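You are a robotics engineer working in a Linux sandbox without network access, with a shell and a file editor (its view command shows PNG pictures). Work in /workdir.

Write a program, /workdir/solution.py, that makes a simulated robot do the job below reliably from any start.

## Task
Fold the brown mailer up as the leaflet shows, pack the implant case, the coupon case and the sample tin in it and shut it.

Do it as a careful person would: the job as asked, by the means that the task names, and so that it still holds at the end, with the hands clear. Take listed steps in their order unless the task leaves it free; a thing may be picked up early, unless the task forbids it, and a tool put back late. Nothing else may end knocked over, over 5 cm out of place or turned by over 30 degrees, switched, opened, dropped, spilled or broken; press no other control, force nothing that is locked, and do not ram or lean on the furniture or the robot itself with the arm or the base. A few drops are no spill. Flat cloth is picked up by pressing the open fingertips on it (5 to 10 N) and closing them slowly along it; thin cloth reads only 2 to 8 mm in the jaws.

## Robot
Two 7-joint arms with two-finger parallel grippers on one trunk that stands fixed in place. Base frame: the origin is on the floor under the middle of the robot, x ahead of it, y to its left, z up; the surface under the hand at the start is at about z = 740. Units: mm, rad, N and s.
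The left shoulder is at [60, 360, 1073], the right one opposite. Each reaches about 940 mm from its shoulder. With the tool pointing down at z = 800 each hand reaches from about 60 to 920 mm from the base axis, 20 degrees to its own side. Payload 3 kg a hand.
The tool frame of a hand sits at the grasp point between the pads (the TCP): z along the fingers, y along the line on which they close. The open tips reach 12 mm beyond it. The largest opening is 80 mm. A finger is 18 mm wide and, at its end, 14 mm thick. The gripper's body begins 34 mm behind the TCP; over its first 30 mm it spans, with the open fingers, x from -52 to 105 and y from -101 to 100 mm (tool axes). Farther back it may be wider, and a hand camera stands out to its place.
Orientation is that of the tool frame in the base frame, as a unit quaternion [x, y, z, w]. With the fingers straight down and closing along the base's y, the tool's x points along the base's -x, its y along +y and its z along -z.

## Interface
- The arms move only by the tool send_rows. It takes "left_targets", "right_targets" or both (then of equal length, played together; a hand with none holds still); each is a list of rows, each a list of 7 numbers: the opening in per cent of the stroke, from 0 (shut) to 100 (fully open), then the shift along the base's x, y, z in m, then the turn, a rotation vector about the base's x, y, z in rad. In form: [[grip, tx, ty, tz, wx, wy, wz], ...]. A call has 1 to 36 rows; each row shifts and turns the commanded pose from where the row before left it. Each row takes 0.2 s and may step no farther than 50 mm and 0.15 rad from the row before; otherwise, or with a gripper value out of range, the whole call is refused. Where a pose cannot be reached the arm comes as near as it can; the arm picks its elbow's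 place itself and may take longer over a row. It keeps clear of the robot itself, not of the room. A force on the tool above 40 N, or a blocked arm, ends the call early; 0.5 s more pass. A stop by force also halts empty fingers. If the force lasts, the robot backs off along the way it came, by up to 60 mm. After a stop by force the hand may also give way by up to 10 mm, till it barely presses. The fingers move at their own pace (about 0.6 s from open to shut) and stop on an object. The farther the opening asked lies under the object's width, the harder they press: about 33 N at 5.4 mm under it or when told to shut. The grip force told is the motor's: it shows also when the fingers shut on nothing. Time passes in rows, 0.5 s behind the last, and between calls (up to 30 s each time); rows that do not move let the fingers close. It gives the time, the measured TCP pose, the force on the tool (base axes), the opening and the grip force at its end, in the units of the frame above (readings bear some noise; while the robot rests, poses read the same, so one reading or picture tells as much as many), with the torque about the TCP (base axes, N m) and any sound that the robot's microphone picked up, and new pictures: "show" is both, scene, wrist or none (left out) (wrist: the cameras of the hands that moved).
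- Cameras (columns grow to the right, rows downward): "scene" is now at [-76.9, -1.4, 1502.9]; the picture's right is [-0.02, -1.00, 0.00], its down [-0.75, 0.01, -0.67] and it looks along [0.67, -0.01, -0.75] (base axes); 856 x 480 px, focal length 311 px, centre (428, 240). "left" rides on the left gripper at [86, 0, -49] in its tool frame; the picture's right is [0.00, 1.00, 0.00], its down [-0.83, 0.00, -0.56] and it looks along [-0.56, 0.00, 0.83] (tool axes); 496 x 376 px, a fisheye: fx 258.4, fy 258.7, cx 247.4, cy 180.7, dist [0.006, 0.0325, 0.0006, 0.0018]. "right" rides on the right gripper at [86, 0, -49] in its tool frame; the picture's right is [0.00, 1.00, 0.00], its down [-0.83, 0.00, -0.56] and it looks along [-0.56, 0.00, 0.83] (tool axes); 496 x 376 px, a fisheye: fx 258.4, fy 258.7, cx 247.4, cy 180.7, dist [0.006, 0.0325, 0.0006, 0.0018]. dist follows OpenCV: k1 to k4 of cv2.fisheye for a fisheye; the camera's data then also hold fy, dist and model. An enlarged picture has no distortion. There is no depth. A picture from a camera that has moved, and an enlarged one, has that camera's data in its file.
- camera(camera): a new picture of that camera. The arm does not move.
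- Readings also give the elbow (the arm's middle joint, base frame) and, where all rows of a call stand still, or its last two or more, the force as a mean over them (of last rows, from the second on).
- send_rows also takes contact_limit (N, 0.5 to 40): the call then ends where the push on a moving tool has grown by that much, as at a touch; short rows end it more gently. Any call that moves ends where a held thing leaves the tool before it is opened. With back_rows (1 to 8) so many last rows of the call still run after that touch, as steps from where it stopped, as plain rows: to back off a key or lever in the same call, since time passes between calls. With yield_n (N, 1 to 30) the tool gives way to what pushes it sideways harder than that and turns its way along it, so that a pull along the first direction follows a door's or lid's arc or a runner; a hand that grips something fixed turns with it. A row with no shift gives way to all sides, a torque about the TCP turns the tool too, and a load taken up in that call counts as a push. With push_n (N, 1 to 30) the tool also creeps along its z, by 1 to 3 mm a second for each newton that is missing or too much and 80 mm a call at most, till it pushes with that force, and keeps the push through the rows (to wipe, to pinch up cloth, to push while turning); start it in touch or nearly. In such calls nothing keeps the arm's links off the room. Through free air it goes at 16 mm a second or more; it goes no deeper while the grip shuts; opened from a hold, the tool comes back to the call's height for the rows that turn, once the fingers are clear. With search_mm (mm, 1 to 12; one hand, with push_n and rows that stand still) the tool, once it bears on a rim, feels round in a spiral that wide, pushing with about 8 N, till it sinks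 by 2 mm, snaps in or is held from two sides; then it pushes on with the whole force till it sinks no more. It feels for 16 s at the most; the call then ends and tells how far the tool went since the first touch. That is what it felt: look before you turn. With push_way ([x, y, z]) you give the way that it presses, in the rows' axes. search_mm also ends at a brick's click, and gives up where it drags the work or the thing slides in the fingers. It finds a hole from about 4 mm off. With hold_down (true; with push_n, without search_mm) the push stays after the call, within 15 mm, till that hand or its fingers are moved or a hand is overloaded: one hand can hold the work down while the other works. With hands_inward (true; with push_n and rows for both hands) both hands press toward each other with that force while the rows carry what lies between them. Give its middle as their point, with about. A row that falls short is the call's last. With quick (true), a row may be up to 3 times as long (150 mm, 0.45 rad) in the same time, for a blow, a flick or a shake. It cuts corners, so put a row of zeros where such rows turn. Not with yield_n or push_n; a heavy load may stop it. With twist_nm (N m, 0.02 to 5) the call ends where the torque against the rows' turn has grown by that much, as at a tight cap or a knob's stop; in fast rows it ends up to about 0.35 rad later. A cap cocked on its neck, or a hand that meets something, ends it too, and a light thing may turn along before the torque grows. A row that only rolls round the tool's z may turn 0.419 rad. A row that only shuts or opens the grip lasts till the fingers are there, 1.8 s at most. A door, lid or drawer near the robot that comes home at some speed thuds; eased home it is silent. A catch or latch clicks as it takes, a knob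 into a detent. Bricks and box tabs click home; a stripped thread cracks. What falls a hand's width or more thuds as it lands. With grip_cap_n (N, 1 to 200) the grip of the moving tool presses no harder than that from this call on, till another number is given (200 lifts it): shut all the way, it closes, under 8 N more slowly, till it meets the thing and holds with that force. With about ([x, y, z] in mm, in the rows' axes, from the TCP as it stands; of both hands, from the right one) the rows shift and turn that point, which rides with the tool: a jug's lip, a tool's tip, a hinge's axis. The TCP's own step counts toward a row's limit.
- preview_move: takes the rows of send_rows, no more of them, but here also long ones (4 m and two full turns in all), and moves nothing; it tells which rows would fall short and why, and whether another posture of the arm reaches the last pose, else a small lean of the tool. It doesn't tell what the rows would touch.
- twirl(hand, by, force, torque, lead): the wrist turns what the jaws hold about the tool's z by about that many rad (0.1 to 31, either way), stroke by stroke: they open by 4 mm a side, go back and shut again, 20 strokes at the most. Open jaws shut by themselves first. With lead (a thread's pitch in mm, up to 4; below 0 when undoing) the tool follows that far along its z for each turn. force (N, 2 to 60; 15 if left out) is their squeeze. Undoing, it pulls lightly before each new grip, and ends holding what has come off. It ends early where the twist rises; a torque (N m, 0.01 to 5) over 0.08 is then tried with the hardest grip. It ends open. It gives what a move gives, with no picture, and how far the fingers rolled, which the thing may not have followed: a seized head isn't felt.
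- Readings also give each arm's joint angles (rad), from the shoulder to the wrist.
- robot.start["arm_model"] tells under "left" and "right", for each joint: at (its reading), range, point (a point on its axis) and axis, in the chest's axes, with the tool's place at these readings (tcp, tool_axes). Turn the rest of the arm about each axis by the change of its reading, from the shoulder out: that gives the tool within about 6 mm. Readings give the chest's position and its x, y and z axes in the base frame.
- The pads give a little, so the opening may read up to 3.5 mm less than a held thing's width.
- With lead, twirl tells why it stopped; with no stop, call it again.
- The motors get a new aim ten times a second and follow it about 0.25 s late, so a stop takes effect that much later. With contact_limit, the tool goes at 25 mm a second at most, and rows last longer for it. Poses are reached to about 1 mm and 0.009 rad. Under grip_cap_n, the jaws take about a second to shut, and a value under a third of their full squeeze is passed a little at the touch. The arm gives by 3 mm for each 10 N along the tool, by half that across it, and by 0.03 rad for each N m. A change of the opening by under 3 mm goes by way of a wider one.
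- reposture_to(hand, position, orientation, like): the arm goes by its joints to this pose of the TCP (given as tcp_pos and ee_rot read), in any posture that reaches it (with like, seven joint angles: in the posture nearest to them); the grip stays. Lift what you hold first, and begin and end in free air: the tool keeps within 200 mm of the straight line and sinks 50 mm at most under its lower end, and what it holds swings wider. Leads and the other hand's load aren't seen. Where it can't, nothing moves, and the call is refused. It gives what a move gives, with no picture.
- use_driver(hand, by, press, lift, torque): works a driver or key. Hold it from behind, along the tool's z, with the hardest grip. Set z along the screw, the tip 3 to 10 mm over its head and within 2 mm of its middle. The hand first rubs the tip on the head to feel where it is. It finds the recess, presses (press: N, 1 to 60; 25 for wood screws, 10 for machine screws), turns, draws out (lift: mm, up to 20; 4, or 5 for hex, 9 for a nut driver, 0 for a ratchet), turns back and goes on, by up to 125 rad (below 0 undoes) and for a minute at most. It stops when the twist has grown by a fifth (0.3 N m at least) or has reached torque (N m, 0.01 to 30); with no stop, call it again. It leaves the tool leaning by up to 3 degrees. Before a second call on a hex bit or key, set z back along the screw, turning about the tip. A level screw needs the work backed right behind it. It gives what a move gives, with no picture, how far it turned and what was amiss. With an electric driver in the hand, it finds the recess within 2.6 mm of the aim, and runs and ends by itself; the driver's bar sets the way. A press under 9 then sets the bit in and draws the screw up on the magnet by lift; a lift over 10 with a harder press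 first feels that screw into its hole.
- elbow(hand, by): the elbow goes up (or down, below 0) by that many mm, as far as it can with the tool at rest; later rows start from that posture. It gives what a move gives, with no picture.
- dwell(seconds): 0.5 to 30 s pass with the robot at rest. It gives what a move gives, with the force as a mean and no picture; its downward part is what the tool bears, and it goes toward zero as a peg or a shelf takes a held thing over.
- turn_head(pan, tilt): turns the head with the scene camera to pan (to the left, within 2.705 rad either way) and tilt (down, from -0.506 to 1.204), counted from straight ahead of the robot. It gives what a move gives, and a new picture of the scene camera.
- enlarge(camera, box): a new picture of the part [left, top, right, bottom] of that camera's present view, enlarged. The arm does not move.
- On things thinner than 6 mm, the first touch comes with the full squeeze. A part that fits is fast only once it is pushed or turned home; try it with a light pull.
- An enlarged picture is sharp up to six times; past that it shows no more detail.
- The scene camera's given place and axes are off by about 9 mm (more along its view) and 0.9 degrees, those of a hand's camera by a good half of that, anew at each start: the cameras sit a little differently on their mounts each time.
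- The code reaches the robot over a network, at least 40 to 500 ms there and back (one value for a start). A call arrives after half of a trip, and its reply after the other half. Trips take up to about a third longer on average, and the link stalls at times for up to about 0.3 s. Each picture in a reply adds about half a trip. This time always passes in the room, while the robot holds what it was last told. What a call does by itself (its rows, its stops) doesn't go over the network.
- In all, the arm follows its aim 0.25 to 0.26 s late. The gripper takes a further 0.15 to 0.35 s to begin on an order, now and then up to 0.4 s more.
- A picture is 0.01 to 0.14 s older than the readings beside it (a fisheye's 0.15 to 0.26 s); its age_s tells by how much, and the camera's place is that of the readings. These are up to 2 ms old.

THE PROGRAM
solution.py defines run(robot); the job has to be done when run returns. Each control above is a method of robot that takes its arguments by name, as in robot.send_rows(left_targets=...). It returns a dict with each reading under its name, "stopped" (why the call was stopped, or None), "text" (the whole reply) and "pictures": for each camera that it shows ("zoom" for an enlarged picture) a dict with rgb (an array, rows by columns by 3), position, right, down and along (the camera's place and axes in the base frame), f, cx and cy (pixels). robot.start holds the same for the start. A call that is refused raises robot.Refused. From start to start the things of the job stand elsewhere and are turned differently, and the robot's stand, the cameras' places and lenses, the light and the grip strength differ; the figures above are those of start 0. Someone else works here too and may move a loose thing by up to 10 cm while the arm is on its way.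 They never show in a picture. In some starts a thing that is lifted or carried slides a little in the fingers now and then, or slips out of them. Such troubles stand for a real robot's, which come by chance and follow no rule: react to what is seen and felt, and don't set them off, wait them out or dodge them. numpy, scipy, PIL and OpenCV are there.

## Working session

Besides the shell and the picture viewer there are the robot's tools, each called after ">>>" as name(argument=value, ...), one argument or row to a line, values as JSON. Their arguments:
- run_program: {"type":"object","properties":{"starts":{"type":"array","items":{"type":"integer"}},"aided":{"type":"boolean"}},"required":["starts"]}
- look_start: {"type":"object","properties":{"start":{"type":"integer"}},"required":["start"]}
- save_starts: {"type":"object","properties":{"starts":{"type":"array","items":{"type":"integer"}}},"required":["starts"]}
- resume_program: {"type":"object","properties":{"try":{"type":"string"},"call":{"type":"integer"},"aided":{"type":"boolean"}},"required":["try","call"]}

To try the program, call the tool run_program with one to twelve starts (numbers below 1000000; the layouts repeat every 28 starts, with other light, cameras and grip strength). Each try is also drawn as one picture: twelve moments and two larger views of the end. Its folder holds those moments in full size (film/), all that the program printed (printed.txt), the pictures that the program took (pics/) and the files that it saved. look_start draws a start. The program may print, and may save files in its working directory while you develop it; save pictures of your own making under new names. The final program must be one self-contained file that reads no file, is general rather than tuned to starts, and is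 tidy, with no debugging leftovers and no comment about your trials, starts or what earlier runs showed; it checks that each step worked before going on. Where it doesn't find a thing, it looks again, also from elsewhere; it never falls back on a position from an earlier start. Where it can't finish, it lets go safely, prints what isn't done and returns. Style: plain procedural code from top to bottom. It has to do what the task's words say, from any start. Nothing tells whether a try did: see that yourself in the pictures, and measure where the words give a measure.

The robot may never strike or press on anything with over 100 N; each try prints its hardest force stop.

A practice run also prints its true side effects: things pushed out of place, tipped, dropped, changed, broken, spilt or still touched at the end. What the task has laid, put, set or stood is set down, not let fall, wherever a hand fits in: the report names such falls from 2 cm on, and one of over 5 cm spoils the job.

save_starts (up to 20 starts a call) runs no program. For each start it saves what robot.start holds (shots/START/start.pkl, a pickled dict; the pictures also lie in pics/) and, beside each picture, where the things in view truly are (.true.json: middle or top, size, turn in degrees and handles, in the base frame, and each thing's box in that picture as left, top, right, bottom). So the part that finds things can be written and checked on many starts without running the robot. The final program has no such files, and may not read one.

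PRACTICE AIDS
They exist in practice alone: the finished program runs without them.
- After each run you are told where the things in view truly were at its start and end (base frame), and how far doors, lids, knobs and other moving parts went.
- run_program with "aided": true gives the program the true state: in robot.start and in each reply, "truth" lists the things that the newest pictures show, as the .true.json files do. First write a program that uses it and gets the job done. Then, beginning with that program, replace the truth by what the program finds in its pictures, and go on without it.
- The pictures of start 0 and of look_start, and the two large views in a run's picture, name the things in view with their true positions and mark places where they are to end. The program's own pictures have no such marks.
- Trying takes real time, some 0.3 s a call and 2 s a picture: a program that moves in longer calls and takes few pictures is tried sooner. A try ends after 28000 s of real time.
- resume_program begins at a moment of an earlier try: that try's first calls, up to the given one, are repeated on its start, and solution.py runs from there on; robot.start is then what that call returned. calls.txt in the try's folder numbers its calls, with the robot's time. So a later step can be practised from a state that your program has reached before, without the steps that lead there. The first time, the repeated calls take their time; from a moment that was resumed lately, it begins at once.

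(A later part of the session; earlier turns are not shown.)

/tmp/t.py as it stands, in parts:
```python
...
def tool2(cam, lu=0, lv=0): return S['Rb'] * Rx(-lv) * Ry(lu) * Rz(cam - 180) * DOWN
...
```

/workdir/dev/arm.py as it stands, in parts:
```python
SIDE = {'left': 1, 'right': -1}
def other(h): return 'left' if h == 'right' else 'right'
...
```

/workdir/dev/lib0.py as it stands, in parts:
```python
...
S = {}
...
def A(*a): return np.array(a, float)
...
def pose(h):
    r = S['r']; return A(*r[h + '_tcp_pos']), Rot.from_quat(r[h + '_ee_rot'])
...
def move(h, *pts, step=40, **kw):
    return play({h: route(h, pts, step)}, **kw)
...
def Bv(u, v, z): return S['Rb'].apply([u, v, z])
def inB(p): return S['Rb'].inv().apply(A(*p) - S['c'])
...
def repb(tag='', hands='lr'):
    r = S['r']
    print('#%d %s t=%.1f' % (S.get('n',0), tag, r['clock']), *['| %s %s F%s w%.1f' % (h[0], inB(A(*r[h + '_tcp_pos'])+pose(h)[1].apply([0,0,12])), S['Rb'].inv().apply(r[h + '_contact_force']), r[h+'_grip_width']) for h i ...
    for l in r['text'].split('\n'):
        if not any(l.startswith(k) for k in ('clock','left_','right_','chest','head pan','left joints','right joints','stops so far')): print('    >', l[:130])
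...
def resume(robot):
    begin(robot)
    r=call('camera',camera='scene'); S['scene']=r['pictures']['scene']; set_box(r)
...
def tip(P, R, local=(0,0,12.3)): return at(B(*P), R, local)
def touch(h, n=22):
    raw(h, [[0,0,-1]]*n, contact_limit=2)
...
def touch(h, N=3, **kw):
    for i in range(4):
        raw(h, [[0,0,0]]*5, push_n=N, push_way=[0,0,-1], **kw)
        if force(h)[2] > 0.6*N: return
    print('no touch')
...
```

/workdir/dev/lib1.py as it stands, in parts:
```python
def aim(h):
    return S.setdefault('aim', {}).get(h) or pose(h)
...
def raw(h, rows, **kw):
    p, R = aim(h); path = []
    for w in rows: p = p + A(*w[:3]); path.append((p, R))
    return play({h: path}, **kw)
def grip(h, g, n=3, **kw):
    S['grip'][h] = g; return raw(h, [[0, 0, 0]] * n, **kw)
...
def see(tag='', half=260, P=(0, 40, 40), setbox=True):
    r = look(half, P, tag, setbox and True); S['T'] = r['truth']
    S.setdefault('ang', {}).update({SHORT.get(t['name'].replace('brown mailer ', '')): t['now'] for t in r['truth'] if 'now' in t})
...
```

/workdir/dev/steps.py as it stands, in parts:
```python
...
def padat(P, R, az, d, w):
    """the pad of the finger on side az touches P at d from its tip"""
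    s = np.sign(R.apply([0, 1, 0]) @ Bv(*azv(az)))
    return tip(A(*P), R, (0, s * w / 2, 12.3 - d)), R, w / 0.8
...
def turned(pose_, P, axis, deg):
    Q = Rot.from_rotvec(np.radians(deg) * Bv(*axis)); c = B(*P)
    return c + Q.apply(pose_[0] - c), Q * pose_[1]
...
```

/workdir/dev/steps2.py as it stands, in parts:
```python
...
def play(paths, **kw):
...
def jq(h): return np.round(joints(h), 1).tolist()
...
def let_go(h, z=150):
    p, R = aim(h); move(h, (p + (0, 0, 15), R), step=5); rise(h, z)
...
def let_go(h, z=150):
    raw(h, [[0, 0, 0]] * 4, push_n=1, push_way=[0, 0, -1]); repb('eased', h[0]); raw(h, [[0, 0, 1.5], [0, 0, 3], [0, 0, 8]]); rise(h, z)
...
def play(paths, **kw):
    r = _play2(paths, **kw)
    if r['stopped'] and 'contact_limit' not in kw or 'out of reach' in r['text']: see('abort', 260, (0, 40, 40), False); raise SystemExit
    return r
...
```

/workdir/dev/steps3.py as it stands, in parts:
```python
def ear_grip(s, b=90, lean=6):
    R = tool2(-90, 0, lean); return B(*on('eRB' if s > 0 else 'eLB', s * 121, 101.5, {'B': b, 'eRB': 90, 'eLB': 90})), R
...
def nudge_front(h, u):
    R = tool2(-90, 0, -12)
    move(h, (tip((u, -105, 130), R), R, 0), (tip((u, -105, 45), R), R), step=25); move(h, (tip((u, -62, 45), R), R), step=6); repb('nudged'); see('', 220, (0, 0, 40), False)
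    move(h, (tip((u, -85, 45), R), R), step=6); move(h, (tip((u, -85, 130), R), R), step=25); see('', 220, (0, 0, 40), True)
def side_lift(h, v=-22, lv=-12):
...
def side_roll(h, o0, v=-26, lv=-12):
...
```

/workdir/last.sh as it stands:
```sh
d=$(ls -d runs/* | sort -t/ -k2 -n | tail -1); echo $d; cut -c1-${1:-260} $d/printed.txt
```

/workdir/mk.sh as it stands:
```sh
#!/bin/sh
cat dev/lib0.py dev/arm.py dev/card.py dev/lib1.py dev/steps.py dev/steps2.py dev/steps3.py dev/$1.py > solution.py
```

>>> resume_program(
  try="062_start13",
  call=175,
  aided=true,
)

```text
start 13: the program ran to its end; ended at 285 s after 20 calls; force stops 0; side effects: lab box right back ear is still touched; picture: runs/063_start13/film.png
truly, at the start (base frame, mm): brown mailer middle [507.0, 42.0, 741.0], turned -115.0 degrees; implant case middle [521.0, 401.0, 749.0], turned -108.0 degrees; brown mailer inside top [511.0, 40.0, 743.0], turned -115.0 degrees; coupon case middle [466.0, -266.0, 748.0], turned -75.0 degrees; sample tin middle [633.0, -331.0, 749.0], turned -96.0 degrees; brown mailer left wall top middle [577.0, 193.0, 741.0], turned to -0.0 degrees (shut 90.0, open 0.0); brown mailer left inner wall middle [592.0, 226.0, 741.0], turned to -0.0 degrees (shut 90.0, open 0.0); brown mailer left outer wall middle [561.0, 158.0, 741.0], turned to -0.0 degrees (shut 90.0, open 0.0); brown mailer left back ear middle [631.0, 109.0, 741.0], turned to 0.0 degrees (shut 90.0, open 0.0); brown mailer left front ear middle [478.0, 180.0, 741.0], turned to -0.0 degrees (shut 90.0, open 0.0); brown mailer left lid wing middle [706.0, 68.0, 741.0], turned to 0.0 degrees (shut 90.0, open 0.0); brown mailer right lid wing middle [616.0, -127.0, 741.0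], turned to 0.0 degrees (shut 90.0, open 0.0); brown mailer back wall middle [585.0, 6.0, 741.0], turned to -0.0 degrees (shut 90.0, open 0.0); brown mailer front wall middle [429.0, 78.0, 741.0], turned to 0.0 degrees (shut 90.0, open 0.0); brown mailer lid middle [662.0, -30.0, 741.0], turned to -0.0 degrees (shut 90.0, open 0.0); brown mailer right back ear middle [536.0, -96.0, 741.0], turned to 0.0 degrees (shut 90.0, open 0.0)
truly, at the end (base frame, mm): brown mailer middle [487.0, 3.0, 742.0], turned -91.0 degrees; implant case middle [521.0, 401.0, 749.0], turned -108.0 degrees; brown mailer inside top [491.0, 3.0, 743.0], turned -91.0 degrees; coupon case middle [468.0, -275.0, 748.0], turned -84.0 degrees; sample tin middle [633.0, -331.0, 749.0], turned -96.0 degrees; brown mailer right back ear middle [521.0, -88.0, 778.0], turned to 90.0 degrees (shut 90.0, open 0.0); brown mailer right outer wall middle [485.0, -125.0, 742.0], turned to 0.2 degrees (shut 90.0, open 0.0); brown mailer right front ear middle [444.0, -92.0, 780.0], turned to 77.5 degrees (shut 90.0, open 0.0); brown mailer right lid wing middle [593.0, -106.0, 833.0], turned to 0.0 degrees (shut 90.0, open 0.0); brown mailer back wall middle [545.0, 2.0, 776.0], turned to 79.3 degrees (shut 90.0, open 0.0); brown mailer right wall top middle [485.0, -163.0, 742.0], turned to -0.6 degrees (shut 90.0, open 0.0); brown mailer lid middle [595.0, 2.0, 833.0], turned to -50.3 degrees (shut 90.0, open 0.0); brown mailer right inner wall middle [485.0, -200.0, 742.0], turned to 0.6 degrees (shut 90.0, open 0.0); brown mailer front wall middle [424.0, 3.0, 774.0], turned to 70.5 degrees (shut 90.0, open 0.0); brown mailer left back ear middle [524.0, 100.0, 778.0], turned to 70.1 degrees (shut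 90.0, open 0.0); brown mailer tuck flap middle [665.0, 1.0, 873.0], turned to 0.9 degrees (shut 90.0, open 0.0)
truly, parts that move: brown mailer left wall top turns from 90 (shut) to 0 (open) degrees: -0 at the start, -0.7 to -0 on the way, -0.4 at the end; brown mailer left inner wall turns from 90 (shut) to 0 (open) degrees: -0 at the start, -0 to 0.8 on the way, 0.3 at the end; brown mailer left outer wall turns from 90 (shut) to 0 (open) degrees: -0 at the start, -0 to 0.1 on the way, 0 at the end; brown mailer left back ear turns from 90 (shut) to 0 (open) degrees: 0 at the start, -1.2 to 137.6 on the way, 70.1 at the end; brown mailer left front ear turns from 90 (shut) to 0 (open) degrees: -0 at the start, -10.6 to 151.5 on the way, 77.4 at the end; brown mailer left lid wing turns from 90 (shut) to 0 (open) degrees: 0 at the start, -0.5 to 0 on the way, -0.5 at the end; brown mailer right lid wing turns from 90 (shut) to 0 (open) degrees: 0 at the start, 0 to 0 on the way, 0 at the end; brown mailer back wall turns from 90 (shut) to 0 (open) degrees: -0 at the start, -0 to 80.2 on the way, 79.3 at the end
#5 ear pinched t=271.8 | l [-178.8    0.1    3.3] F[-1.8 -3.2 20.3] w60.3 | r [90.  49.6 50.5] F[3.3 0.6 0.1] w2.7
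     #6 ang: eRB=90 tL=-1 iL=1 B=56 eLF=77 eRF=78 eLB=70 box [0. 0. 2.] yaw -90 tilt 0
#7 upright t=275.0 | l [-179.1    0.1    3.3] F[-3.6 -3.5 19.9] w60.3 | r [89.9 25.8 45.6] F[6.8 6.4 9. ] w2.7
     #8 ang: eRB=90 tL=-1 iL=1 eRF=78 eLB=70 B=79 eLF=77 box [-0. -3.  1.] yaw -91 tilt 0
#9 pressed t=276.8 | l [-179.1    0.1    3.3] F[-3.7 -3.2 19.3] w60.3 | r [89.8 25.6 45.5] F[ 8.4  3.2 14.4] w2.7
     #10 ang: eRB=90 tL=-1 iL=1 eRF=78 eLB=70 B=79 eLF=77 box [-0. -3.  1.] yaw -91 tilt 0
#11 eased t=278.4 | l [-178.5   -1.3    4.1] F[-0.1 -0.9  0. ] w60.1
[0.4, 0.1, 0.0, 2.5, 0.2, 0.5, -1.3]
   refused left [1.4, -0.3, -0.6, 2.6, -0.5, 0.7, 1.1]
   refused left [0.8, -0.2, -0.0, 2.7, -0.3, 0.6, 1.0]
   refused left [-1.2, 0.6, 2.0, 2.6, -0.9, 0.9, 1.4]
   refused left [-1.1, 0.7, 1.9, 2.6, -1.0, 1.0, 1.5]
   refused left 0
```

```bash
cd /workdir; cat >> dev/steps3.py <<'EOF'
def pinch_ear(h, b0):
    s = -SIDE[h]; p, R = ear_grip(s, b0, 28); back = R.apply([0, 0, -1]); o = Bv(s * 6, 0, 0)
    move(h, (p + o + 70 * back, R, 60), step=25); move(h, (p + o + 40 * back, R), (p + o, R), step=15); move(h, (p, R, 20), step=3); grip(h, 0, 7, grip_cap_n=3); repb('ear pinched'); see('', 220, (0, 0, 40), False)
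    play({h: [ear_grip(s, b, 6 + 22 * (92 - b) / (92 - b0)) for b in np.linspace(b0, 92, 12)]}); repb('upright'); see('', 220, (0, 0, 40), False)
    grip(h, 0, 4, grip_cap_n=200); repb('tight')
EOF
cat > dev/e39.py <<'EOF'
def run(robot):
    resume(robot); S['grip']={'left':75,'right':100}
    nudge_front('right', 60)
    pinch_ear('right', 56); touch('right', 15, hold_down=True); repb('pressed'); see('', 220, (0, 0, 40), True)
    let_go('left', 130); print(jq('left'))
    R = tool2(-90); move('left', (tip((-240, -22, 130), R), R, 100))
    raw('right', [[0,0,0]]*4, push_n=6, push_way=[0,0,-1])
    side_lift('left'); side_roll('left', S['ang']['oL'])
EOF
./mk.sh e39
```

```text
(no output)
```

>>> resume_program(
  try="062_start13",
  call=175,
  aided=true,
)

```text
start 13: the program ran to its end; ended at 314 s after 34 calls; force stops 0; side effects: lab box lid is still touched; lab box right dust is still touched; lab box right back ear is still touched; picture: runs/064_start13/film.png
truly, at the start (base frame, mm): brown mailer middle [507.0, 42.0, 741.0], turned -115.0 degrees; implant case middle [521.0, 401.0, 749.0], turned -108.0 degrees; brown mailer inside top [511.0, 40.0, 743.0], turned -115.0 degrees; coupon case middle [466.0, -266.0, 748.0], turned -75.0 degrees; sample tin middle [633.0, -331.0, 749.0], turned -96.0 degrees; brown mailer left wall top middle [577.0, 193.0, 741.0], turned to -0.0 degrees (shut 90.0, open 0.0); brown mailer left inner wall middle [592.0, 226.0, 741.0], turned to -0.0 degrees (shut 90.0, open 0.0); brown mailer left outer wall middle [561.0, 158.0, 741.0], turned to -0.0 degrees (shut 90.0, open 0.0); brown mailer left back ear middle [631.0, 109.0, 741.0], turned to 0.0 degrees (shut 90.0, open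 0.0); brown mailer left front ear middle [478.0, 180.0, 741.0], turned to -0.0 degrees (shut 90.0, open 0.0); brown mailer left lid wing middle [706.0, 68.0, 741.0], turned to 0.0 degrees (shut 90.0, open 0.0); brown mailer right lid wing middle [616.0, -127.0, 741.0], turned to 0.0 degrees (shut 90.0, open 0.0); brown mailer back wall middle [585.0, 6.0, 741.0], turned to -0.0 degrees (shut 90.0, open 0.0); brown mailer front wall middle [429.0, 78.0, 741.0], turned to 0.0 degrees (shut 90.0, open 0.0); brown mailer lid middle [662.0, -30.0, 741.0], turned to -0.0 degrees (shut 90.0, open 0.0); brown mailer right back ear middle [536.0, -96.0, 741.0], turned to 0.0 degrees (shut 90.0, open 0.0)
truly, at the end (base frame, mm): brown mailer middle [492.0, 3.0, 742.0], turned -91.0 degrees; implant case middle [521.0, 401.0, 749.0], turned -108.0 degrees; brown mailer inside top [496.0, 3.0, 743.0], turned -91.0 degrees; coupon case middle [468.0, -275.0, 748.0], turned -84.0 degrees; sample tin middle [633.0, -331.0, 749.0], turned -96.0 degrees; brown mailer right back ear middle [519.0, -88.0, 773.0], turned to 89.4 degrees (shut 90.0, open 0.0); brown mailer right front ear middle [460.0, -92.0, 776.0], turned to 77.5 degrees (shut 90.0, open 0.0); brown mailer right outer wall middle [491.0, -125.0, 742.0], turned to 0.9 degrees (shut 90.0, open 0.0); brown mailer right wall top middle [491.0, -163.0, 743.0], turned to -0.6 degrees (shut 90.0, open 0.0); brown mailer back wall middle [542.0, 2.0, 776.0], turned to 92.7 degrees (shut 90.0, open 0.0); brown mailer left front ear middle [462.0, 98.0, 776.0], turned to 77.4 degrees (shut 90.0, open 0.0); brown mailer left back ear middle [522.0, 100.0, 774.0], turned to 70.3 degrees (shut 90.0, open 0.0); brown mailer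 front wall middle [438.0, 3.0, 776.0], turned to 86.0 degrees (shut 90.0, open 0.0); brown mailer right inner wall middle [490.0, -200.0, 743.0], turned to 0.5 degrees (shut 90.0, open 0.0); brown mailer lid middle [589.0, 2.0, 821.0], turned to -80.5 degrees (shut 90.0, open 0.0); brown mailer left outer wall middle [493.0, 131.0, 742.0], turned to -0.0 degrees (shut 90.0, open 0.0)
truly, parts that move: brown mailer left wall top turns from 90 (shut) to 0 (open) degrees: -0 at the start, -0.7 to 45.7 on the way, 18.1 at the end; brown mailer left inner wall turns from 90 (shut) to 0 (open) degrees: -0 at the start, -0.9 to 12.7 on the way, -0.9 at the end; brown mailer left outer wall turns from 90 (shut) to 0 (open) degrees: -0 at the start, -2.2 to 4.4 on the way, -0 at the end; brown mailer left back ear turns from 90 (shut) to 0 (open) degrees: 0 at the start, 0 to 70.3 on the way, 70.3 at the end; brown mailer left front ear turns from 90 (shut) to 0 (open) degrees: -0 at the start, -0 to 77.4 on the way, 77.4 at the end; brown mailer left lid wing turns from 90 (shut) to 0 (open) degrees: 0 at the start, -0.5 to 0 on the way, -0.5 at the end; brown mailer right lid wing turns from 90 (shut) to 0 (open) degrees: 0 at the start, -0.7 to 0 on the way, -0.7 at the end; brown mailer back wall turns from 90 (shut) to 0 (open) degrees: -0 at the start, -0 to 92.7 on the way, 92.7 at the end
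#3 nudged t=270.4 | l [-178.8    0.1    3.3] F[-2.1 -4.  20. ] w60.3 | r [ 59.4 -60.4  44.8] F[-0.3  0.2  0.1] w0.0
     #4 ang: tL=-1 iL=1 eRF=78 F=92 eLF=77 eLB=70 eRB=72 B=56 box [0. 0. 2.] yaw -90 tilt 0
     #7 ang: tL=-1 iL=1 eLF=77 eLB=70 F=86 eRF=78 eRB=72 B=56 box [0. 0. 2.] yaw -90 tilt 0
#11 ear pinched t=282.3 | l [-178.8    0.3    3.3] F[-3.  -4.1 19.6] w60.3 | r [89.6 51.4 49.9] F[ 3.5 -0.7  1.1] w3.1
     #12 ang: eRB=91 tL=-1 iL=1 eRF=78 eLF=77 B=55 eLB=70 box [0. 0. 1.] yaw -90 tilt 0
#13 upright t=285.5 | l [-178.8    0.3    3.3] F[-2.4 -2.5 19.8] w60.3 | r [89.8 20.9 39.9] F[3.6 2.3 3.1] w2.9
     #14 ang: eRB=91 tL=-1 iL=1 eRF=78 eLB=70 eLF=77 B=90 box [0. 0. 1.] yaw -90 tilt 0
#15 tight t=287.1 | l [-178.8    0.3    3.3] F[-2.4 -4.  18.9] w60.3 | r [89.6 20.9 39.9] F[3.2 1.  4. ] w3.0
#17 pressed t=290.8 | l [-178.8    0.4    3.3] F[-1.5 -2.7 20.1] w60.3 | r [89.7 21.4 26.3] F[ 5.5 -0.6 10.9] w2.6
     #18 ang: eRB=90 tL=-1 iL=1 eRF=78 eLB=70 eLF=77 B=93 box [0. 0. 1.] yaw -90 tilt 0
#19 eased t=292.4 | l [-179.    -0.9    4.2] F[0.5 0.3 0.6] w59.9
[0.4, 0.1, 0.0, 2.5, 0.2, 0.4, -1.3]
#25 rolled t=302.5 | l [-206.8  -20.4  143.7] F[ 0.1 -1.1  0.4] w80.2 | r [92.  21.  26.4] F[ 0.5 -0.2  6.3] w2.8
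     #26 ang: eRB=90 oR=10 eRF=78 wR=-1 B=93 F=86 Lid=-81 box [-1.  1. 17.] yaw -90 tilt 10
#28 ramp t=306.3 | l [-185.2  -21.9   40. ] F[-1.1  0.1 -0.1] w80.2 | r [92.  21.1 26.4] F[-0.8 -1.   5.4] w2.8
#29 40 t=308.5 | l [-159.7  -19.2   83.9] F[-1.   0.1 -0.2] w80.2 | r [88.6 21.  27. ] F[1.5 0.6 5.9] w2.8
     #30 ang: eRB=90 eRF=78 iL=13 oR=1 tL=46 eLF=77 wR=-1 B=92 oL=4 eLB=70 box [-2.  1.  3.] yaw -90 tilt 1
#31 held t=310.3 | l [-159.6  -19.6   84.1] F[ 0.3  0.1 -0.6] w80.2 | r [87.9 20.8 26.3] F[ 2.2 -6.3 19.6] w2.5
     #32 ang: eRB=90 eRF=78 oR=1 wR=-1 eLF=77 iL=-1 B=93 tL=18 eLB=70 box [-3.  1.  2.] yaw -90 tilt 0
#33 TROUBLE t=313.3 | l [-83.8 -18.1 122.4] F[ 0.6  0.2 -0.3] w34.0 | r [90.8 20.1 26.2] F[ 1.5 -3.9 19.3] w2.5
    > left hand out of reach, approached as far as the arm can: row 11 (row 11: the arm would meet the other arm; short by 9.0 mm and 0.
    abort #34 ang: eRB=89 eRF=78 oR=1 wR=-1 B=93 eLF=77 eLB=70 F=86 Lid=-80 box [0. 0. 2.] yaw -91 tilt 0
```

```bash
cd /workdir; ./last.sh 170
```

```text
runs/064_start13
#3 nudged t=270.4 | l [-178.8    0.1    3.3] F[-2.1 -4.  20. ] w60.3 | r [ 59.4 -60.4  44.8] F[-0.3  0.2  0.1] w0.0
     #4 ang: tL=-1 iL=1 eRF=78 F=92 eLF=77 eLB=70 eRB=72 B=56 box [0. 0. 2.] yaw -90 tilt 0
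     #7 ang: tL=-1 iL=1 eLF=77 eLB=70 F=86 eRF=78 eRB=72 B=56 box [0. 0. 2.] yaw -90 tilt 0
#11 ear pinched t=282.3 | l [-178.8    0.3    3.3] F[-3.  -4.1 19.6] w60.3 | r [89.6 51.4 49.9] F[ 3.5 -0.7  1.1] w3.1
     #12 ang: eRB=91 tL=-1 iL=1 eRF=78 eLF=77 B=55 eLB=70 box [0. 0. 1.] yaw -90 tilt 0
#13 upright t=285.5 | l [-178.8    0.3    3.3] F[-2.4 -2.5 19.8] w60.3 | r [89.8 20.9 39.9] F[3.6 2.3 3.1] w2.9
     #14 ang: eRB=91 tL=-1 iL=1 eRF=78 eLB=70 eLF=77 B=90 box [0. 0. 1.] yaw -90 tilt 0
#15 tight t=287.1 | l [-178.8    0.3    3.3] F[-2.4 -4.  18.9] w60.3 | r [89.6 20.9 39.9] F[3.2 1.  4. ] w3.0
#17 pressed t=290.8 | l [-178.8    0.4    3.3] F[-1.5 -2.7 20.1] w60.3 | r [89.7 21.4 26.3] F[ 5.5 -0.6 10.9] w2.6
     #18 ang: eRB=90 tL=-1 iL=1 eRF=78 eLB=70 eLF=77 B=93 box [0. 0. 1.] yaw -90 tilt 0
#19 eased t=292.4 | l [-179.    -0.9    4.2] F[0.5 0.3 0.6] w59.9
[0.4, 0.1, 0.0, 2.5, 0.2, 0.4, -1.3]
#25 rolled t=302.5 | l [-206.8  -20.4  143.7] F[ 0.1 -1.1  0.4] w80.2 | r [92.  21.  26.4] F[ 0.5 -0.2  6.3] w2.8
     #26 ang: eRB=90 oR=10 eRF=78 wR=-1 B=93 F=86 Lid=-81 box [-1.  1. 17.] yaw -90 tilt 10
#28 ramp t=306.3 | l [-185.2  -21.9   40. ] F[-1.1  0.1 -0.1] w80.2 | r [92.  21.1 26.4] F[-0.8 -1.   5.4] w2.8
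#29 40 t=308.5 | l [-159.7  -19.2   83.9] F[-1.   0.1 -0.2] w80.2 | r [88.6 21.  27. ] F[1.5 0.6 5.9] w2.8
     #30 ang: eRB=90 eRF=78 iL=13 oR=1 tL=46 eLF=77 wR=-1 B=92 oL=4 eLB=70 box [-2.  1.  3.] yaw -90 tilt 1
#31 held t=310.3 | l [-159.6  -19.6   84.1] F[ 0.3  0.1 -0.6] w80.2 | r [87.9 20.8 26.3] F[ 2.2 -6.3 19.6] w2.5
     #32 ang: eRB=90 eRF=78 oR=1 wR=-1 eLF=77 iL=-1 B=93 tL=18 eLB=70 box [-3.  1.  2.] yaw -90 tilt 0
#33 TROUBLE t=313.3 | l [-83.8 -18.1 122.4] F[ 0.6  0.2 -0.3] w34.0 | r [90.8 20.1 26.2] F[ 1.5 -3.9 19.3] w2.5
    > left hand out of reach, approached as far as the arm can: row 11 (row 11: the arm would meet the other arm; short by 9.0 mm and 0.
    abort #34 ang: eRB=89 eRF=78 oR=1 wR=-1 B=93 eLF=77 eLB=70 F=86 Lid=-80 box [0. 0. 2.] yaw -91 tilt 0
```

```bash
cd /workdir; cat >> dev/steps3.py <<'EOF'
def preview(paths):
    n = max(map(len, paths.values())); rows = {}
    for h, path in paths.items():
        p, R = aim(h); rr = []
        for i in range(n):
            w = path[min(i, len(path) - 1)]
            rr.append([float(w[2] if len(w) > 2 else S['grip'][h]), *((w[0] - p) / 1000).tolist(), *(w[1] * R.inv()).as_rotvec().tolist()]); p, R = w[:2]
        rows[h + '_targets'] = rr
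    return S['robot'].preview_move(**rows)['text']
def roll_path(s, v, lv):
    R = tool2(-90, 0, lv)
    def K(u, z, w): return tip((s * (u + w / 2), v, z), R), R, w / 0.8
    def E(o, d=18): t = np.radians(o); return K(93.5 + 145 * np.cos(t) + 16, 1.5 + 145 * np.sin(t) - d, 46)
    def F(phi, r): t = np.radians(phi); return K(90 - r * np.sin(t) + 5 * np.cos(t) + 14, 70 + r * np.cos(t) + 4 * np.sin(t), 46)
    def G(psi, r): t = np.radians(psi); u = 86.7 - r * np.cos(t) - 1.5 * np.sin(t); return K(u, 70.5 - r * np.sin(t) + 1.5 * np.cos(t), 95.5 - u)
    return [E(60), E(90), F(20, 55), F(45, 55), F(70, 52), F(90, 52), G(0, 36), G(40, 36), G(70, 40), G(90, 42)]
EOF
cat > dev/e40.py <<'EOF'
def run(robot):
    resume(robot); S['grip']={'left':100,'right':0}
    print(S['r']['right_finger_force'], jq('left'), jq('right'))
    for hl in (6, 12, 18, 24):
        for lv in (-12, -20, -28):
            print(hl, lv, preview({'right': [ear_grip(1, 90, hl)], 'left': roll_path(-1, -26, lv)})[:400].replace('\n', ' '))
EOF
./mk.sh e40; sed -n 195,202p runs/064_start13/calls.txt
```

```text
195 293.6 s send_rows
196 295.0 s send_rows
197 298.2 s send_rows
198 299.7 s send_rows
199 300.9 s send_rows
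200 302.5 s send_rows
201 302.6 s enlarge
202 304.5 s send_rows
```

>>> resume_program(
  try="064_start13",
  call=199,
  aided=true,
)

```text
start 13: the program ran to its end; ended at 302 s after 13 calls; force stops 0; side effects: lab box lid is still touched; lab box right dust is still touched; lab box right back ear is still touched; picture: runs/065_start13/film.png
truly, at the start (base frame, mm): brown mailer middle [507.0, 42.0, 741.0], turned -115.0 degrees; implant case middle [521.0, 401.0, 749.0], turned -108.0 degrees; brown mailer inside top [511.0, 40.0, 743.0], turned -115.0 degrees; coupon case middle [466.0, -266.0, 748.0], turned -75.0 degrees; sample tin middle [633.0, -331.0, 749.0], turned -96.0 degrees; brown mailer left wall top middle [577.0, 193.0, 741.0], turned to -0.0 degrees (shut 90.0, open 0.0); brown mailer left inner wall middle [592.0, 226.0, 741.0], turned to -0.0 degrees (shut 90.0, open 0.0); brown mailer left outer wall middle [561.0, 158.0, 741.0], turned to -0.0 degrees (shut 90.0, open 0.0); brown mailer left back ear middle [631.0, 109.0, 741.0], turned to 0.0 degrees (shut 90.0, open 0.0); brown mailer left front ear middle [478.0, 180.0, 741.0], turned to -0.0 degrees (shut 90.0, open 0.0); brown mailer left lid wing middle [706.0, 68.0, 741.0], turned to 0.0 degrees (shut 90.0, open 0.0); brown mailer right lid wing middle [616.0, -127.0, 741.0], turned to 0.0 degrees (shut 90.0, open 0.0); brown mailer back wall middle [585.0, 6.0, 741.0], turned to -0.0 degrees (shut 90.0, open 0.0); brown mailer front wall middle [429.0, 78.0, 741.0], turned to 0.0 degrees (shut 90.0, open 0.0); brown mailer lid middle [662.0, -30.0, 741.0], turned to -0.0 degrees (shut 90.0, open 0.0); brown mailer right back ear middle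 [536.0, -96.0, 741.0], turned to 0.0 degrees (shut 90.0, open 0.0)
truly, at the end (base frame, mm): brown mailer middle [490.0, 1.0, 742.0], turned -90.0 degrees; implant case middle [521.0, 401.0, 749.0], turned -108.0 degrees; brown mailer inside top [494.0, 1.0, 743.0], turned -90.0 degrees; coupon case middle [468.0, -275.0, 748.0], turned -84.0 degrees; sample tin middle [633.0, -331.0, 749.0], turned -96.0 degrees; brown mailer right back ear middle [518.0, -88.0, 774.0], turned to 90.5 degrees (shut 90.0, open 0.0); brown mailer right front ear middle [460.0, -94.0, 776.0], turned to 77.5 degrees (shut 90.0, open 0.0); brown mailer right outer wall middle [491.0, -127.0, 742.0], turned to 0.2 degrees (shut 90.0, open 0.0); brown mailer right wall top middle [492.0, -165.0, 742.0], turned to -0.6 degrees (shut 90.0, open 0.0); brown mailer back wall middle [541.0, 2.0, 776.0], turned to 92.4 degrees (shut 90.0, open 0.0); brown mailer front wall middle [437.0, 1.0, 776.0], turned to 86.0 degrees (shut 90.0, open 0.0); brown mailer right inner wall middle [492.0, -202.0, 742.0], turned to 0.5 degrees (shut 90.0, open 0.0); brown mailer lid middle [589.0, 2.0, 816.0], turned to -86.1 degrees (shut 90.0, open 0.0); brown mailer left inner wall middle [489.0, 204.0, 742.0], turned to 0.4 degrees (shut 90.0, open 0.0); brown mailer left wall top middle [489.0, 167.0, 742.0], turned to -0.5 degrees (shut 90.0, open 0.0); brown mailer left front ear middle [458.0, 96.0, 776.0], turned to 77.3 degrees (shut 90.0, open 0.0)
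truly, parts that move: brown mailer left wall top turns from 90 (shut) to 0 (open) degrees: -0 at the start, -0.7 to -0 on the way, -0.5 at the end; brown mailer left inner wall turns from 90 (shut) to 0 (open) degrees: -0 at the start, -0 to 0.8 on the way, 0.4 at the end; brown mailer left outer wall turns from 90 (shut) to 0 (open) degrees: -0 at the start, -0 to -0 on the way, 0 at the end; brown mailer left back ear turns from 90 (shut) to 0 (open) degrees: 0 at the start, 0 to 70.1 on the way, 70 at the end; brown mailer left front ear turns from 90 (shut) to 0 (open) degrees: -0 at the start, -0 to 77.4 on the way, 77.3 at the end; brown mailer left lid wing turns from 90 (shut) to 0 (open) degrees: 0 at the start, -0.5 to 0 on the way, -0.5 at the end; brown mailer right lid wing turns from 90 (shut) to 0 (open) degrees: 0 at the start, -0.3 to 0 on the way, -0.3 at the end; brown mailer back wall turns from 90 (shut) to 0 (open) degrees: -0 at the start, -0 to 92.7 on the way, 92.4 at the end
42.3 [0.4, -0.0, -0.1, 2.6, 0.5, 0.5, -0.2] [0.4, 0.5, 0.1, 2.2, -0.0, 0.5, 0.5]
6 -12 every row is in reach
6 -20 every row is in reach
6 -28 every row is in reach
12 -12 every row is in reach
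12 -20 every row is in reach
12 -28 every row is in reach
18 -12 every row is in reach
18 -20 every row is in reach
18 -28 every row is in reach
24 -12 every row is in reach
24 -20 every row is in reach
24 -28 every row is in reach
```

```bash
cd /workdir; cat >> dev/steps3.py <<'EOF'
def repb(tag='', hands='lr'):
    r = S['r']
    print('#%d %s' % (S.get('n',0), tag), *['| %s %s F%s w%.1f/%.0f' % (h[0], inB(A(*r[h + '_tcp_pos'])+pose(h)[1].apply([0,0,12])), S['Rb'].inv().apply(r[h + '_contact_force']), r[h+'_grip_width'], r[h+'_finger_force']) for h in ('left', 'right') if h[0] in hands])
    for l in r['text'].split('\n'):
        if not any(l.startswith(k) for k in ('clock','left_','right_','chest','head pan','left joints','right joints','stops so far')): print('    >', l[:130])
def pinch_ear(h, b0):
    s = -SIDE[h]; p, R = ear_grip(s, b0, 28); back = R.apply([0, 0, -1]); o = Bv(s * 6, 0, 0)
    move(h, (p + o + 70 * back, R, 60), step=25); move(h, (p + o + 40 * back, R), (p + o, R), step=15); move(h, (p, R, 20), step=3); grip(h, 0, 7, grip_cap_n=3); repb('ear pinched'); see('', 220, (0, 0, 40), False)
    play({h: [ear_grip(s, b, 20 + 8 * (77 - b) / (77 - b0)) for b in np.linspace(b0, 77, 8)]}); repb('77'); see('', 220, (0, 0, 40), False)
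    grip(h, 0, 4, grip_cap_n=200); repb('tight'); grip(h, 0, 8); repb('tight')
def side_lift(h, v=-22, lv=-12):
    s = -SIDE[h]; g = other(h); p0 = aim(g); az = 0 if s > 0 else 180
    roll = lambda a: turned(p0, (-s * 93.5, 0, 0), (0, -s, 0), a)
    def E(o, r=145): t = np.radians(o); return A(s * (93.5 + r * np.cos(t)), v, 1.5 + r * np.sin(t))
    def P(o, r, d=22, w=80): return padat(E(o, r), tool2(-90, s * 15 * min(1, (90 - o) / 40), lv * min(1, max(0, o - 30) / 30)), az, d, w)
    p, R, _ = P(16, 165); move(h, (p + (0, 0, 110), R, 100), step=30)
    play({g: [roll(a) for a in (2, 4, 6, 8, 10)]}); repb('rolled'); see('', 300, (0, 0, 40), False)
    move(h, (p, R), step=20); move(h, P(18, 152), P(20, 146), step=4); repb('ramp')
    play({h: [P(o, 145) for o in np.linspace(22, 40, 8)], g: [roll(a) for a in np.linspace(9, 0, 8)]}); repb('40'); see('', 300, (0, 0, 40), False)
    play({h: [P(o, 143, 22, w) for o, w in zip(np.linspace(44, 85, 10), np.linspace(76, 30, 10))]}); repb('85'); see('', 300, (0, 0, 40), False)
    play({g: [turned(p0, (0, 51.5, 1.5), (1, 0, 0), a) for a in np.linspace(2, 14, 5)]}); repb('B up'); see('', 300, (0, 0, 40), False)
    touch(g, 12, hold_down=True); repb('held'); see('', 300, (0, 0, 40), True)
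    play({h: [P(o, 143, 22, 30) for o in np.linspace(80, 36, 7)]}); raw(h, [[0, 0, 20]] * 3); see('free', 300, (0, 0, 40), False)
EOF
cat > dev/e39.py <<'EOF'
def run(robot):
    resume(robot); S['grip']={'left':75,'right':100}
    nudge_front('right', 60)
    pinch_ear('right', 56); raw('right', [[0,0,-1]]*2); repb('pressed'); see('', 220, (0, 0, 40), True)
    let_go('left', 130); print(jq('left'))
    R = tool2(-90); move('left', (tip((-240, -22, 130), R), R, 100))
    side_lift('left'); side_roll('left', S['ang']['oL']+4)
EOF
./mk.sh e39
```

```text
(no output)
```

>>> resume_program(
  try="062_start13",
  call=175,
  aided=true,
)

```text
start 13: the program ran to its end; ended at 327 s after 47 calls; force stops 1, the hardest at 40 N; side effects: lab box right back ear is still touched; picture: runs/066_start13/film.png
truly, at the start (base frame, mm): brown mailer middle [507.0, 42.0, 741.0], turned -115.0 degrees; implant case middle [521.0, 401.0, 749.0], turned -108.0 degrees; brown mailer inside top [511.0, 40.0, 743.0], turned -115.0 degrees; coupon case middle [466.0, -266.0, 748.0], turned -75.0 degrees; sample tin middle [633.0, -331.0, 749.0], turned -96.0 degrees; brown mailer left wall top middle [577.0, 193.0, 741.0], turned to -0.0 degrees (shut 90.0, open 0.0); brown mailer left inner wall middle [592.0, 226.0, 741.0], turned to -0.0 degrees (shut 90.0, open 0.0); brown mailer left outer wall middle [561.0, 158.0, 741.0], turned to -0.0 degrees (shut 90.0, open 0.0); brown mailer left back ear middle [631.0, 109.0, 741.0], turned to 0.0 degrees (shut 90.0, open 0.0); brown mailer left front ear middle [478.0, 180.0, 741.0], turned to -0.0 degrees (shut 90.0, open 0.0); brown mailer left lid wing middle [706.0, 68.0, 741.0], turned to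 0.0 degrees (shut 90.0, open 0.0); brown mailer right lid wing middle [616.0, -127.0, 741.0], turned to 0.0 degrees (shut 90.0, open 0.0); brown mailer back wall middle [585.0, 6.0, 741.0], turned to -0.0 degrees (shut 90.0, open 0.0); brown mailer front wall middle [429.0, 78.0, 741.0], turned to 0.0 degrees (shut 90.0, open 0.0); brown mailer lid middle [662.0, -30.0, 741.0], turned to -0.0 degrees (shut 90.0, open 0.0); brown mailer right back ear middle [536.0, -96.0, 741.0], turned to 0.0 degrees (shut 90.0, open 0.0)
truly, at the end (base frame, mm): brown mailer middle [490.0, 2.0, 741.0], turned -89.0 degrees; implant case middle [521.0, 401.0, 749.0], turned -108.0 degrees; brown mailer inside top [494.0, 2.0, 743.0], turned -89.0 degrees; coupon case middle [468.0, -275.0, 748.0], turned -84.0 degrees; sample tin middle [633.0, -331.0, 749.0], turned -96.0 degrees; brown mailer right back ear middle [521.0, -87.0, 775.0], turned to 90.8 degrees (shut 90.0, open 0.0); brown mailer left front ear middle [458.0, 96.0, 775.0], turned to 77.2 degrees (shut 90.0, open 0.0); brown mailer right front ear middle [461.0, -94.0, 775.0], turned to 77.4 degrees (shut 90.0, open 0.0); brown mailer left back ear middle [519.0, 99.0, 775.0], turned to 71.8 degrees (shut 90.0, open 0.0); brown mailer right outer wall middle [492.0, -126.0, 742.0], turned to 0.5 degrees (shut 90.0, open 0.0); brown mailer left outer wall middle [488.0, 129.0, 749.0], turned to 12.0 degrees (shut 90.0, open 0.0); brown mailer right lid wing middle [585.0, -104.0, 837.0], turned to -1.3 degrees (shut 90.0, open 0.0); brown mailer front wall middle [437.0, 1.0, 776.0], turned to 87.4 degrees (shut 90.0, open 0.0); brown mailer right wall top middle [493.0, -164.0, 742.0], turned to -0.5 degrees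 (shut 90.0, open 0.0); brown mailer back wall middle [542.0, 3.0, 776.0], turned to 89.4 degrees (shut 90.0, open 0.0); brown mailer left wall top middle [487.0, 166.0, 757.0], turned to 0.9 degrees (shut 90.0, open 0.0)
truly, parts that move: brown mailer left wall top turns from 90 (shut) to 0 (open) degrees: -0 at the start, -0.7 to 8.3 on the way, 0.9 at the end; brown mailer left inner wall turns from 90 (shut) to 0 (open) degrees: -0 at the start, -0 to 7.2 on the way, 1.1 at the end; brown mailer left outer wall turns from 90 (shut) to 0 (open) degrees: -0 at the start, -0 to 82.2 on the way, 12 at the end; brown mailer left back ear turns from 90 (shut) to 0 (open) degrees: 0 at the start, 0 to 88.8 on the way, 71.8 at the end; brown mailer left front ear turns from 90 (shut) to 0 (open) degrees: -0 at the start, -0 to 87.6 on the way, 77.2 at the end; brown mailer left lid wing turns from 90 (shut) to 0 (open) degrees: 0 at the start, -0.5 to 0 on the way, -0.5 at the end; brown mailer right lid wing turns from 90 (shut) to 0 (open) degrees: 0 at the start, -1.3 to 0 on the way, -1.3 at the end; brown mailer back wall turns from 90 (shut) to 0 (open) degrees: -0 at the start, -0 to 89.6 on the way, 89.4 at the end
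  0.4    3.3] F[-1.8 -4.5 18.9] w60.3/1 | r [89.6 31.1 46.2] F[2.6 1.  6.4] w3.4/5
     #18 ang: eRB=91 tL=-1 iL=1 eRF=78 eLF=77 eLB=70 B=76 box [0. 0. 1.] yaw -90 tilt 0
#19 eased | l [-179.1   -1.4    4.1] F[-0.5 -0.5 -0.2] w59.9/0
[0.4, 0.1, 0.0, 2.5, 0.2, 0.5, -1.3]
#24 rolled | l [-206.6  -20.4  145.6] F[0.3 0.2 0.6] w80.0/0 | r [96.1 30.9 45.4] F[-1.1  0.5  3.6] w2.7/42
     #25 ang: eRB=87 eRF=78 oR=9 wR=-1 B=75 Lid=-55 F=86 box [-2.  4. 15.] yaw -93 tilt 9
#27 ramp | l [-186.1  -20.9   40. ] F[ 0.8 -0.2  0.4] w80.0/0 | r [96.6 31.2 45.4] F[ 0.7 -0.3  3.9] w2.7/42
#28 40 | l [-159.9  -20.6   82.5] F[ 0.3 -0.6 -1.4] w80.0/0 | r [88.4 31.2 45.3] F[1.7 1.9 4.4] w2.7/42
     #29 ang: eRB=88 iL=7 tL=8 eRF=78 oR=2 eLF=77 oL=30 wR=-1 B=82 eLB=71 box [-4.  3.  8.] yaw -92 tilt 7
#30 85 | l [-90.  -19.1 122.1] F[-0.1 -1.3  0.8] w29.7/0 | r [88.2 31.5 45.3] F[ 1.3 -0.3  5.5] w2.7/42
     #31 ang: eRB=89 iL=6 tL=6 eRF=78 oR=1 wR=-1 eLF=88 B=78 oL=82 eLB=87 box [-3.  1.  4.] yaw -91 tilt 3
#32 B up | l [-90.1 -19.1 121.8] F[-0.7  0.3 -0.3] w29.7/0 | r [88.4 22.3 39.2] F[-0.1  1.5  4.5] w2.7/41
     #33 ang: eRB=89 iL=5 eRF=78 oR=1 tL=5 wR=-1 B=89 eLF=88 oL=82 eLB=89 box [-2.  2.  2.] yaw -91 tilt 0
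#34 held | l [-90.1 -19.3 121.9] F[ 0.1 -0.4 -0.6] w29.7/0 | r [88.3 22.2 39.1] F[ 2.5 -2.  11.8] w2.3/42
     #35 ang: eRB=90 iL=5 eRF=78 oR=1 tL=5 wR=-1 B=90 eLF=88 oL=82 eLB=89 box [-2.  2.  2.] yaw -91 tilt 0
    free #38 ang: eRB=90 eRF=78 oR=1 iL=1 wR=-1 B=90 tL=1 F=81 Lid=-55 box [0. 0. 2.] yaw -91 tilt 0
#40 up | l [-131.7  -29.5  127.3] F[-0.4 -0.1  0. ] w45.6/0 | r [89.7 21.9 39. ] F[ 1.4 -2.4 12.6] w2.3/42
     #41 ang: eRB=90 eRF=78 oR=1 wR=-1 iL=1 B=90 tL=1 eLF=78 oL=39 F=81 box [0. 0. 2.] yaw -91 tilt 0
#42 45 | l [-96.1 -26.2 113.8] F[ 0.4  0.1 -0.5] w45.6/0 | r [89.7 21.9 39. ] F[ 1.4 -1.  12.2] w2.3/42
     #43 ang: eRB=90 eRF=78 oR=1 wR=-1 eLF=78 B=90 tL=1 iL=1 eLB=84 oL=39 box [0. 0. 2.] yaw -91 tilt 0
#44 90 | l [-75.7 -26.1  73.6] F[-0.6  0.2 -0.5] w45.6/0 | r [89.5 21.9 39. ] F[ 0.6 -1.6 12.2] w2.3/42
     #45 ang: eRB=90 eLF=78 eRF=78 eLB=84 oL=39 wR=-1 tL=1 F=81 B=90 box [0. 0. 2.] yaw -91 tilt 0
#46 TROUBLE | l [-75.  -19.2  64.1] F[0.9 0.4 1.3] w38.1/0 | r [88.9 21.5 39.1] F[-1.4  0.8  0.4] w2.5/42
    > stopped in row 6 (left hand): the force on the tool passed its limit at 40 N (the readings are from after the stop); the commanded
    abort #47 ang: eRB=91 eLF=77 eRF=77 eLB=72 oL=12 wR=-1 F=88 B=89 tL=1 box [ 0.1 -3.   2. ] yaw -89 tilt 0
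```

```bash
cd /workdir; ./last.sh 150 | sed -n 5,14p; cat > dev/e41.py <<'EOF'
def run(robot):
    resume(robot); S['grip']={'left':37.5,'right':0}
    side_roll('left', 44)
    h='left'
    for i in range(5):
        raw(h, [[0,0,-1.5]]*2); repb('down'); see('', 220, (-60, 0, 40), False)
EOF
./mk.sh e41
```

```text
#11 ear pinched | l [-178.8    0.3    3.3] F[-1.6 -4.  20. ] w60.3/1 | r [89.3 51.8 49.7] F[1.7 0.2 1.8] w2.9/5
     #12 ang: eRB=91 tL=-1 iL=1 eRF=78 eLF=77 B=55 eLB=70 box [0. 0. 1.] yaw -90 tilt 0
#13 77 | l [-178.8    0.3    3.3] F[-1.9 -3.3 20.2] w60.3/0 | r [89.9 31.6 46.5] F[3.3 1.9 2.9] w2.9/4
     #14 ang: eRB=91 tL=-1 iL=1 eRF=78 eLF=77 eLB=70 B=75 box [0. 0. 2.] yaw -90 tilt 0
#15 tight | l [-178.8    0.3    3.3] F[-1.2 -3.6 19.9] w60.3/0 | r [89.8 31.6 46.5] F[3.1 1.3 1.3] w2.9/4
#16 tight | l [-178.8    0.4    3.3] F[-2.2 -4.  19.5] w60.3/1 | r [89.8 31.6 46.5] F[2.2 1.1 1.2] w2.9/5
#17 pressed | l [-178.8    0.4    3.3] F[-1.8 -4.5 18.9] w60.3/1 | r [89.6 31.1 46.2] F[2.6 1.  6.4] w3.4/5
     #18 ang: eRB=91 tL=-1 iL=1 eRF=78 eLF=77 eLB=70 B=76 box [0. 0. 1.] yaw -90 tilt 0
#19 eased | l [-179.1   -1.4    4.1] F[-0.5 -0.5 -0.2] w59.9/0
[0.4, 0.1, 0.0, 2.5, 0.2, 0.5, -1.3]
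```

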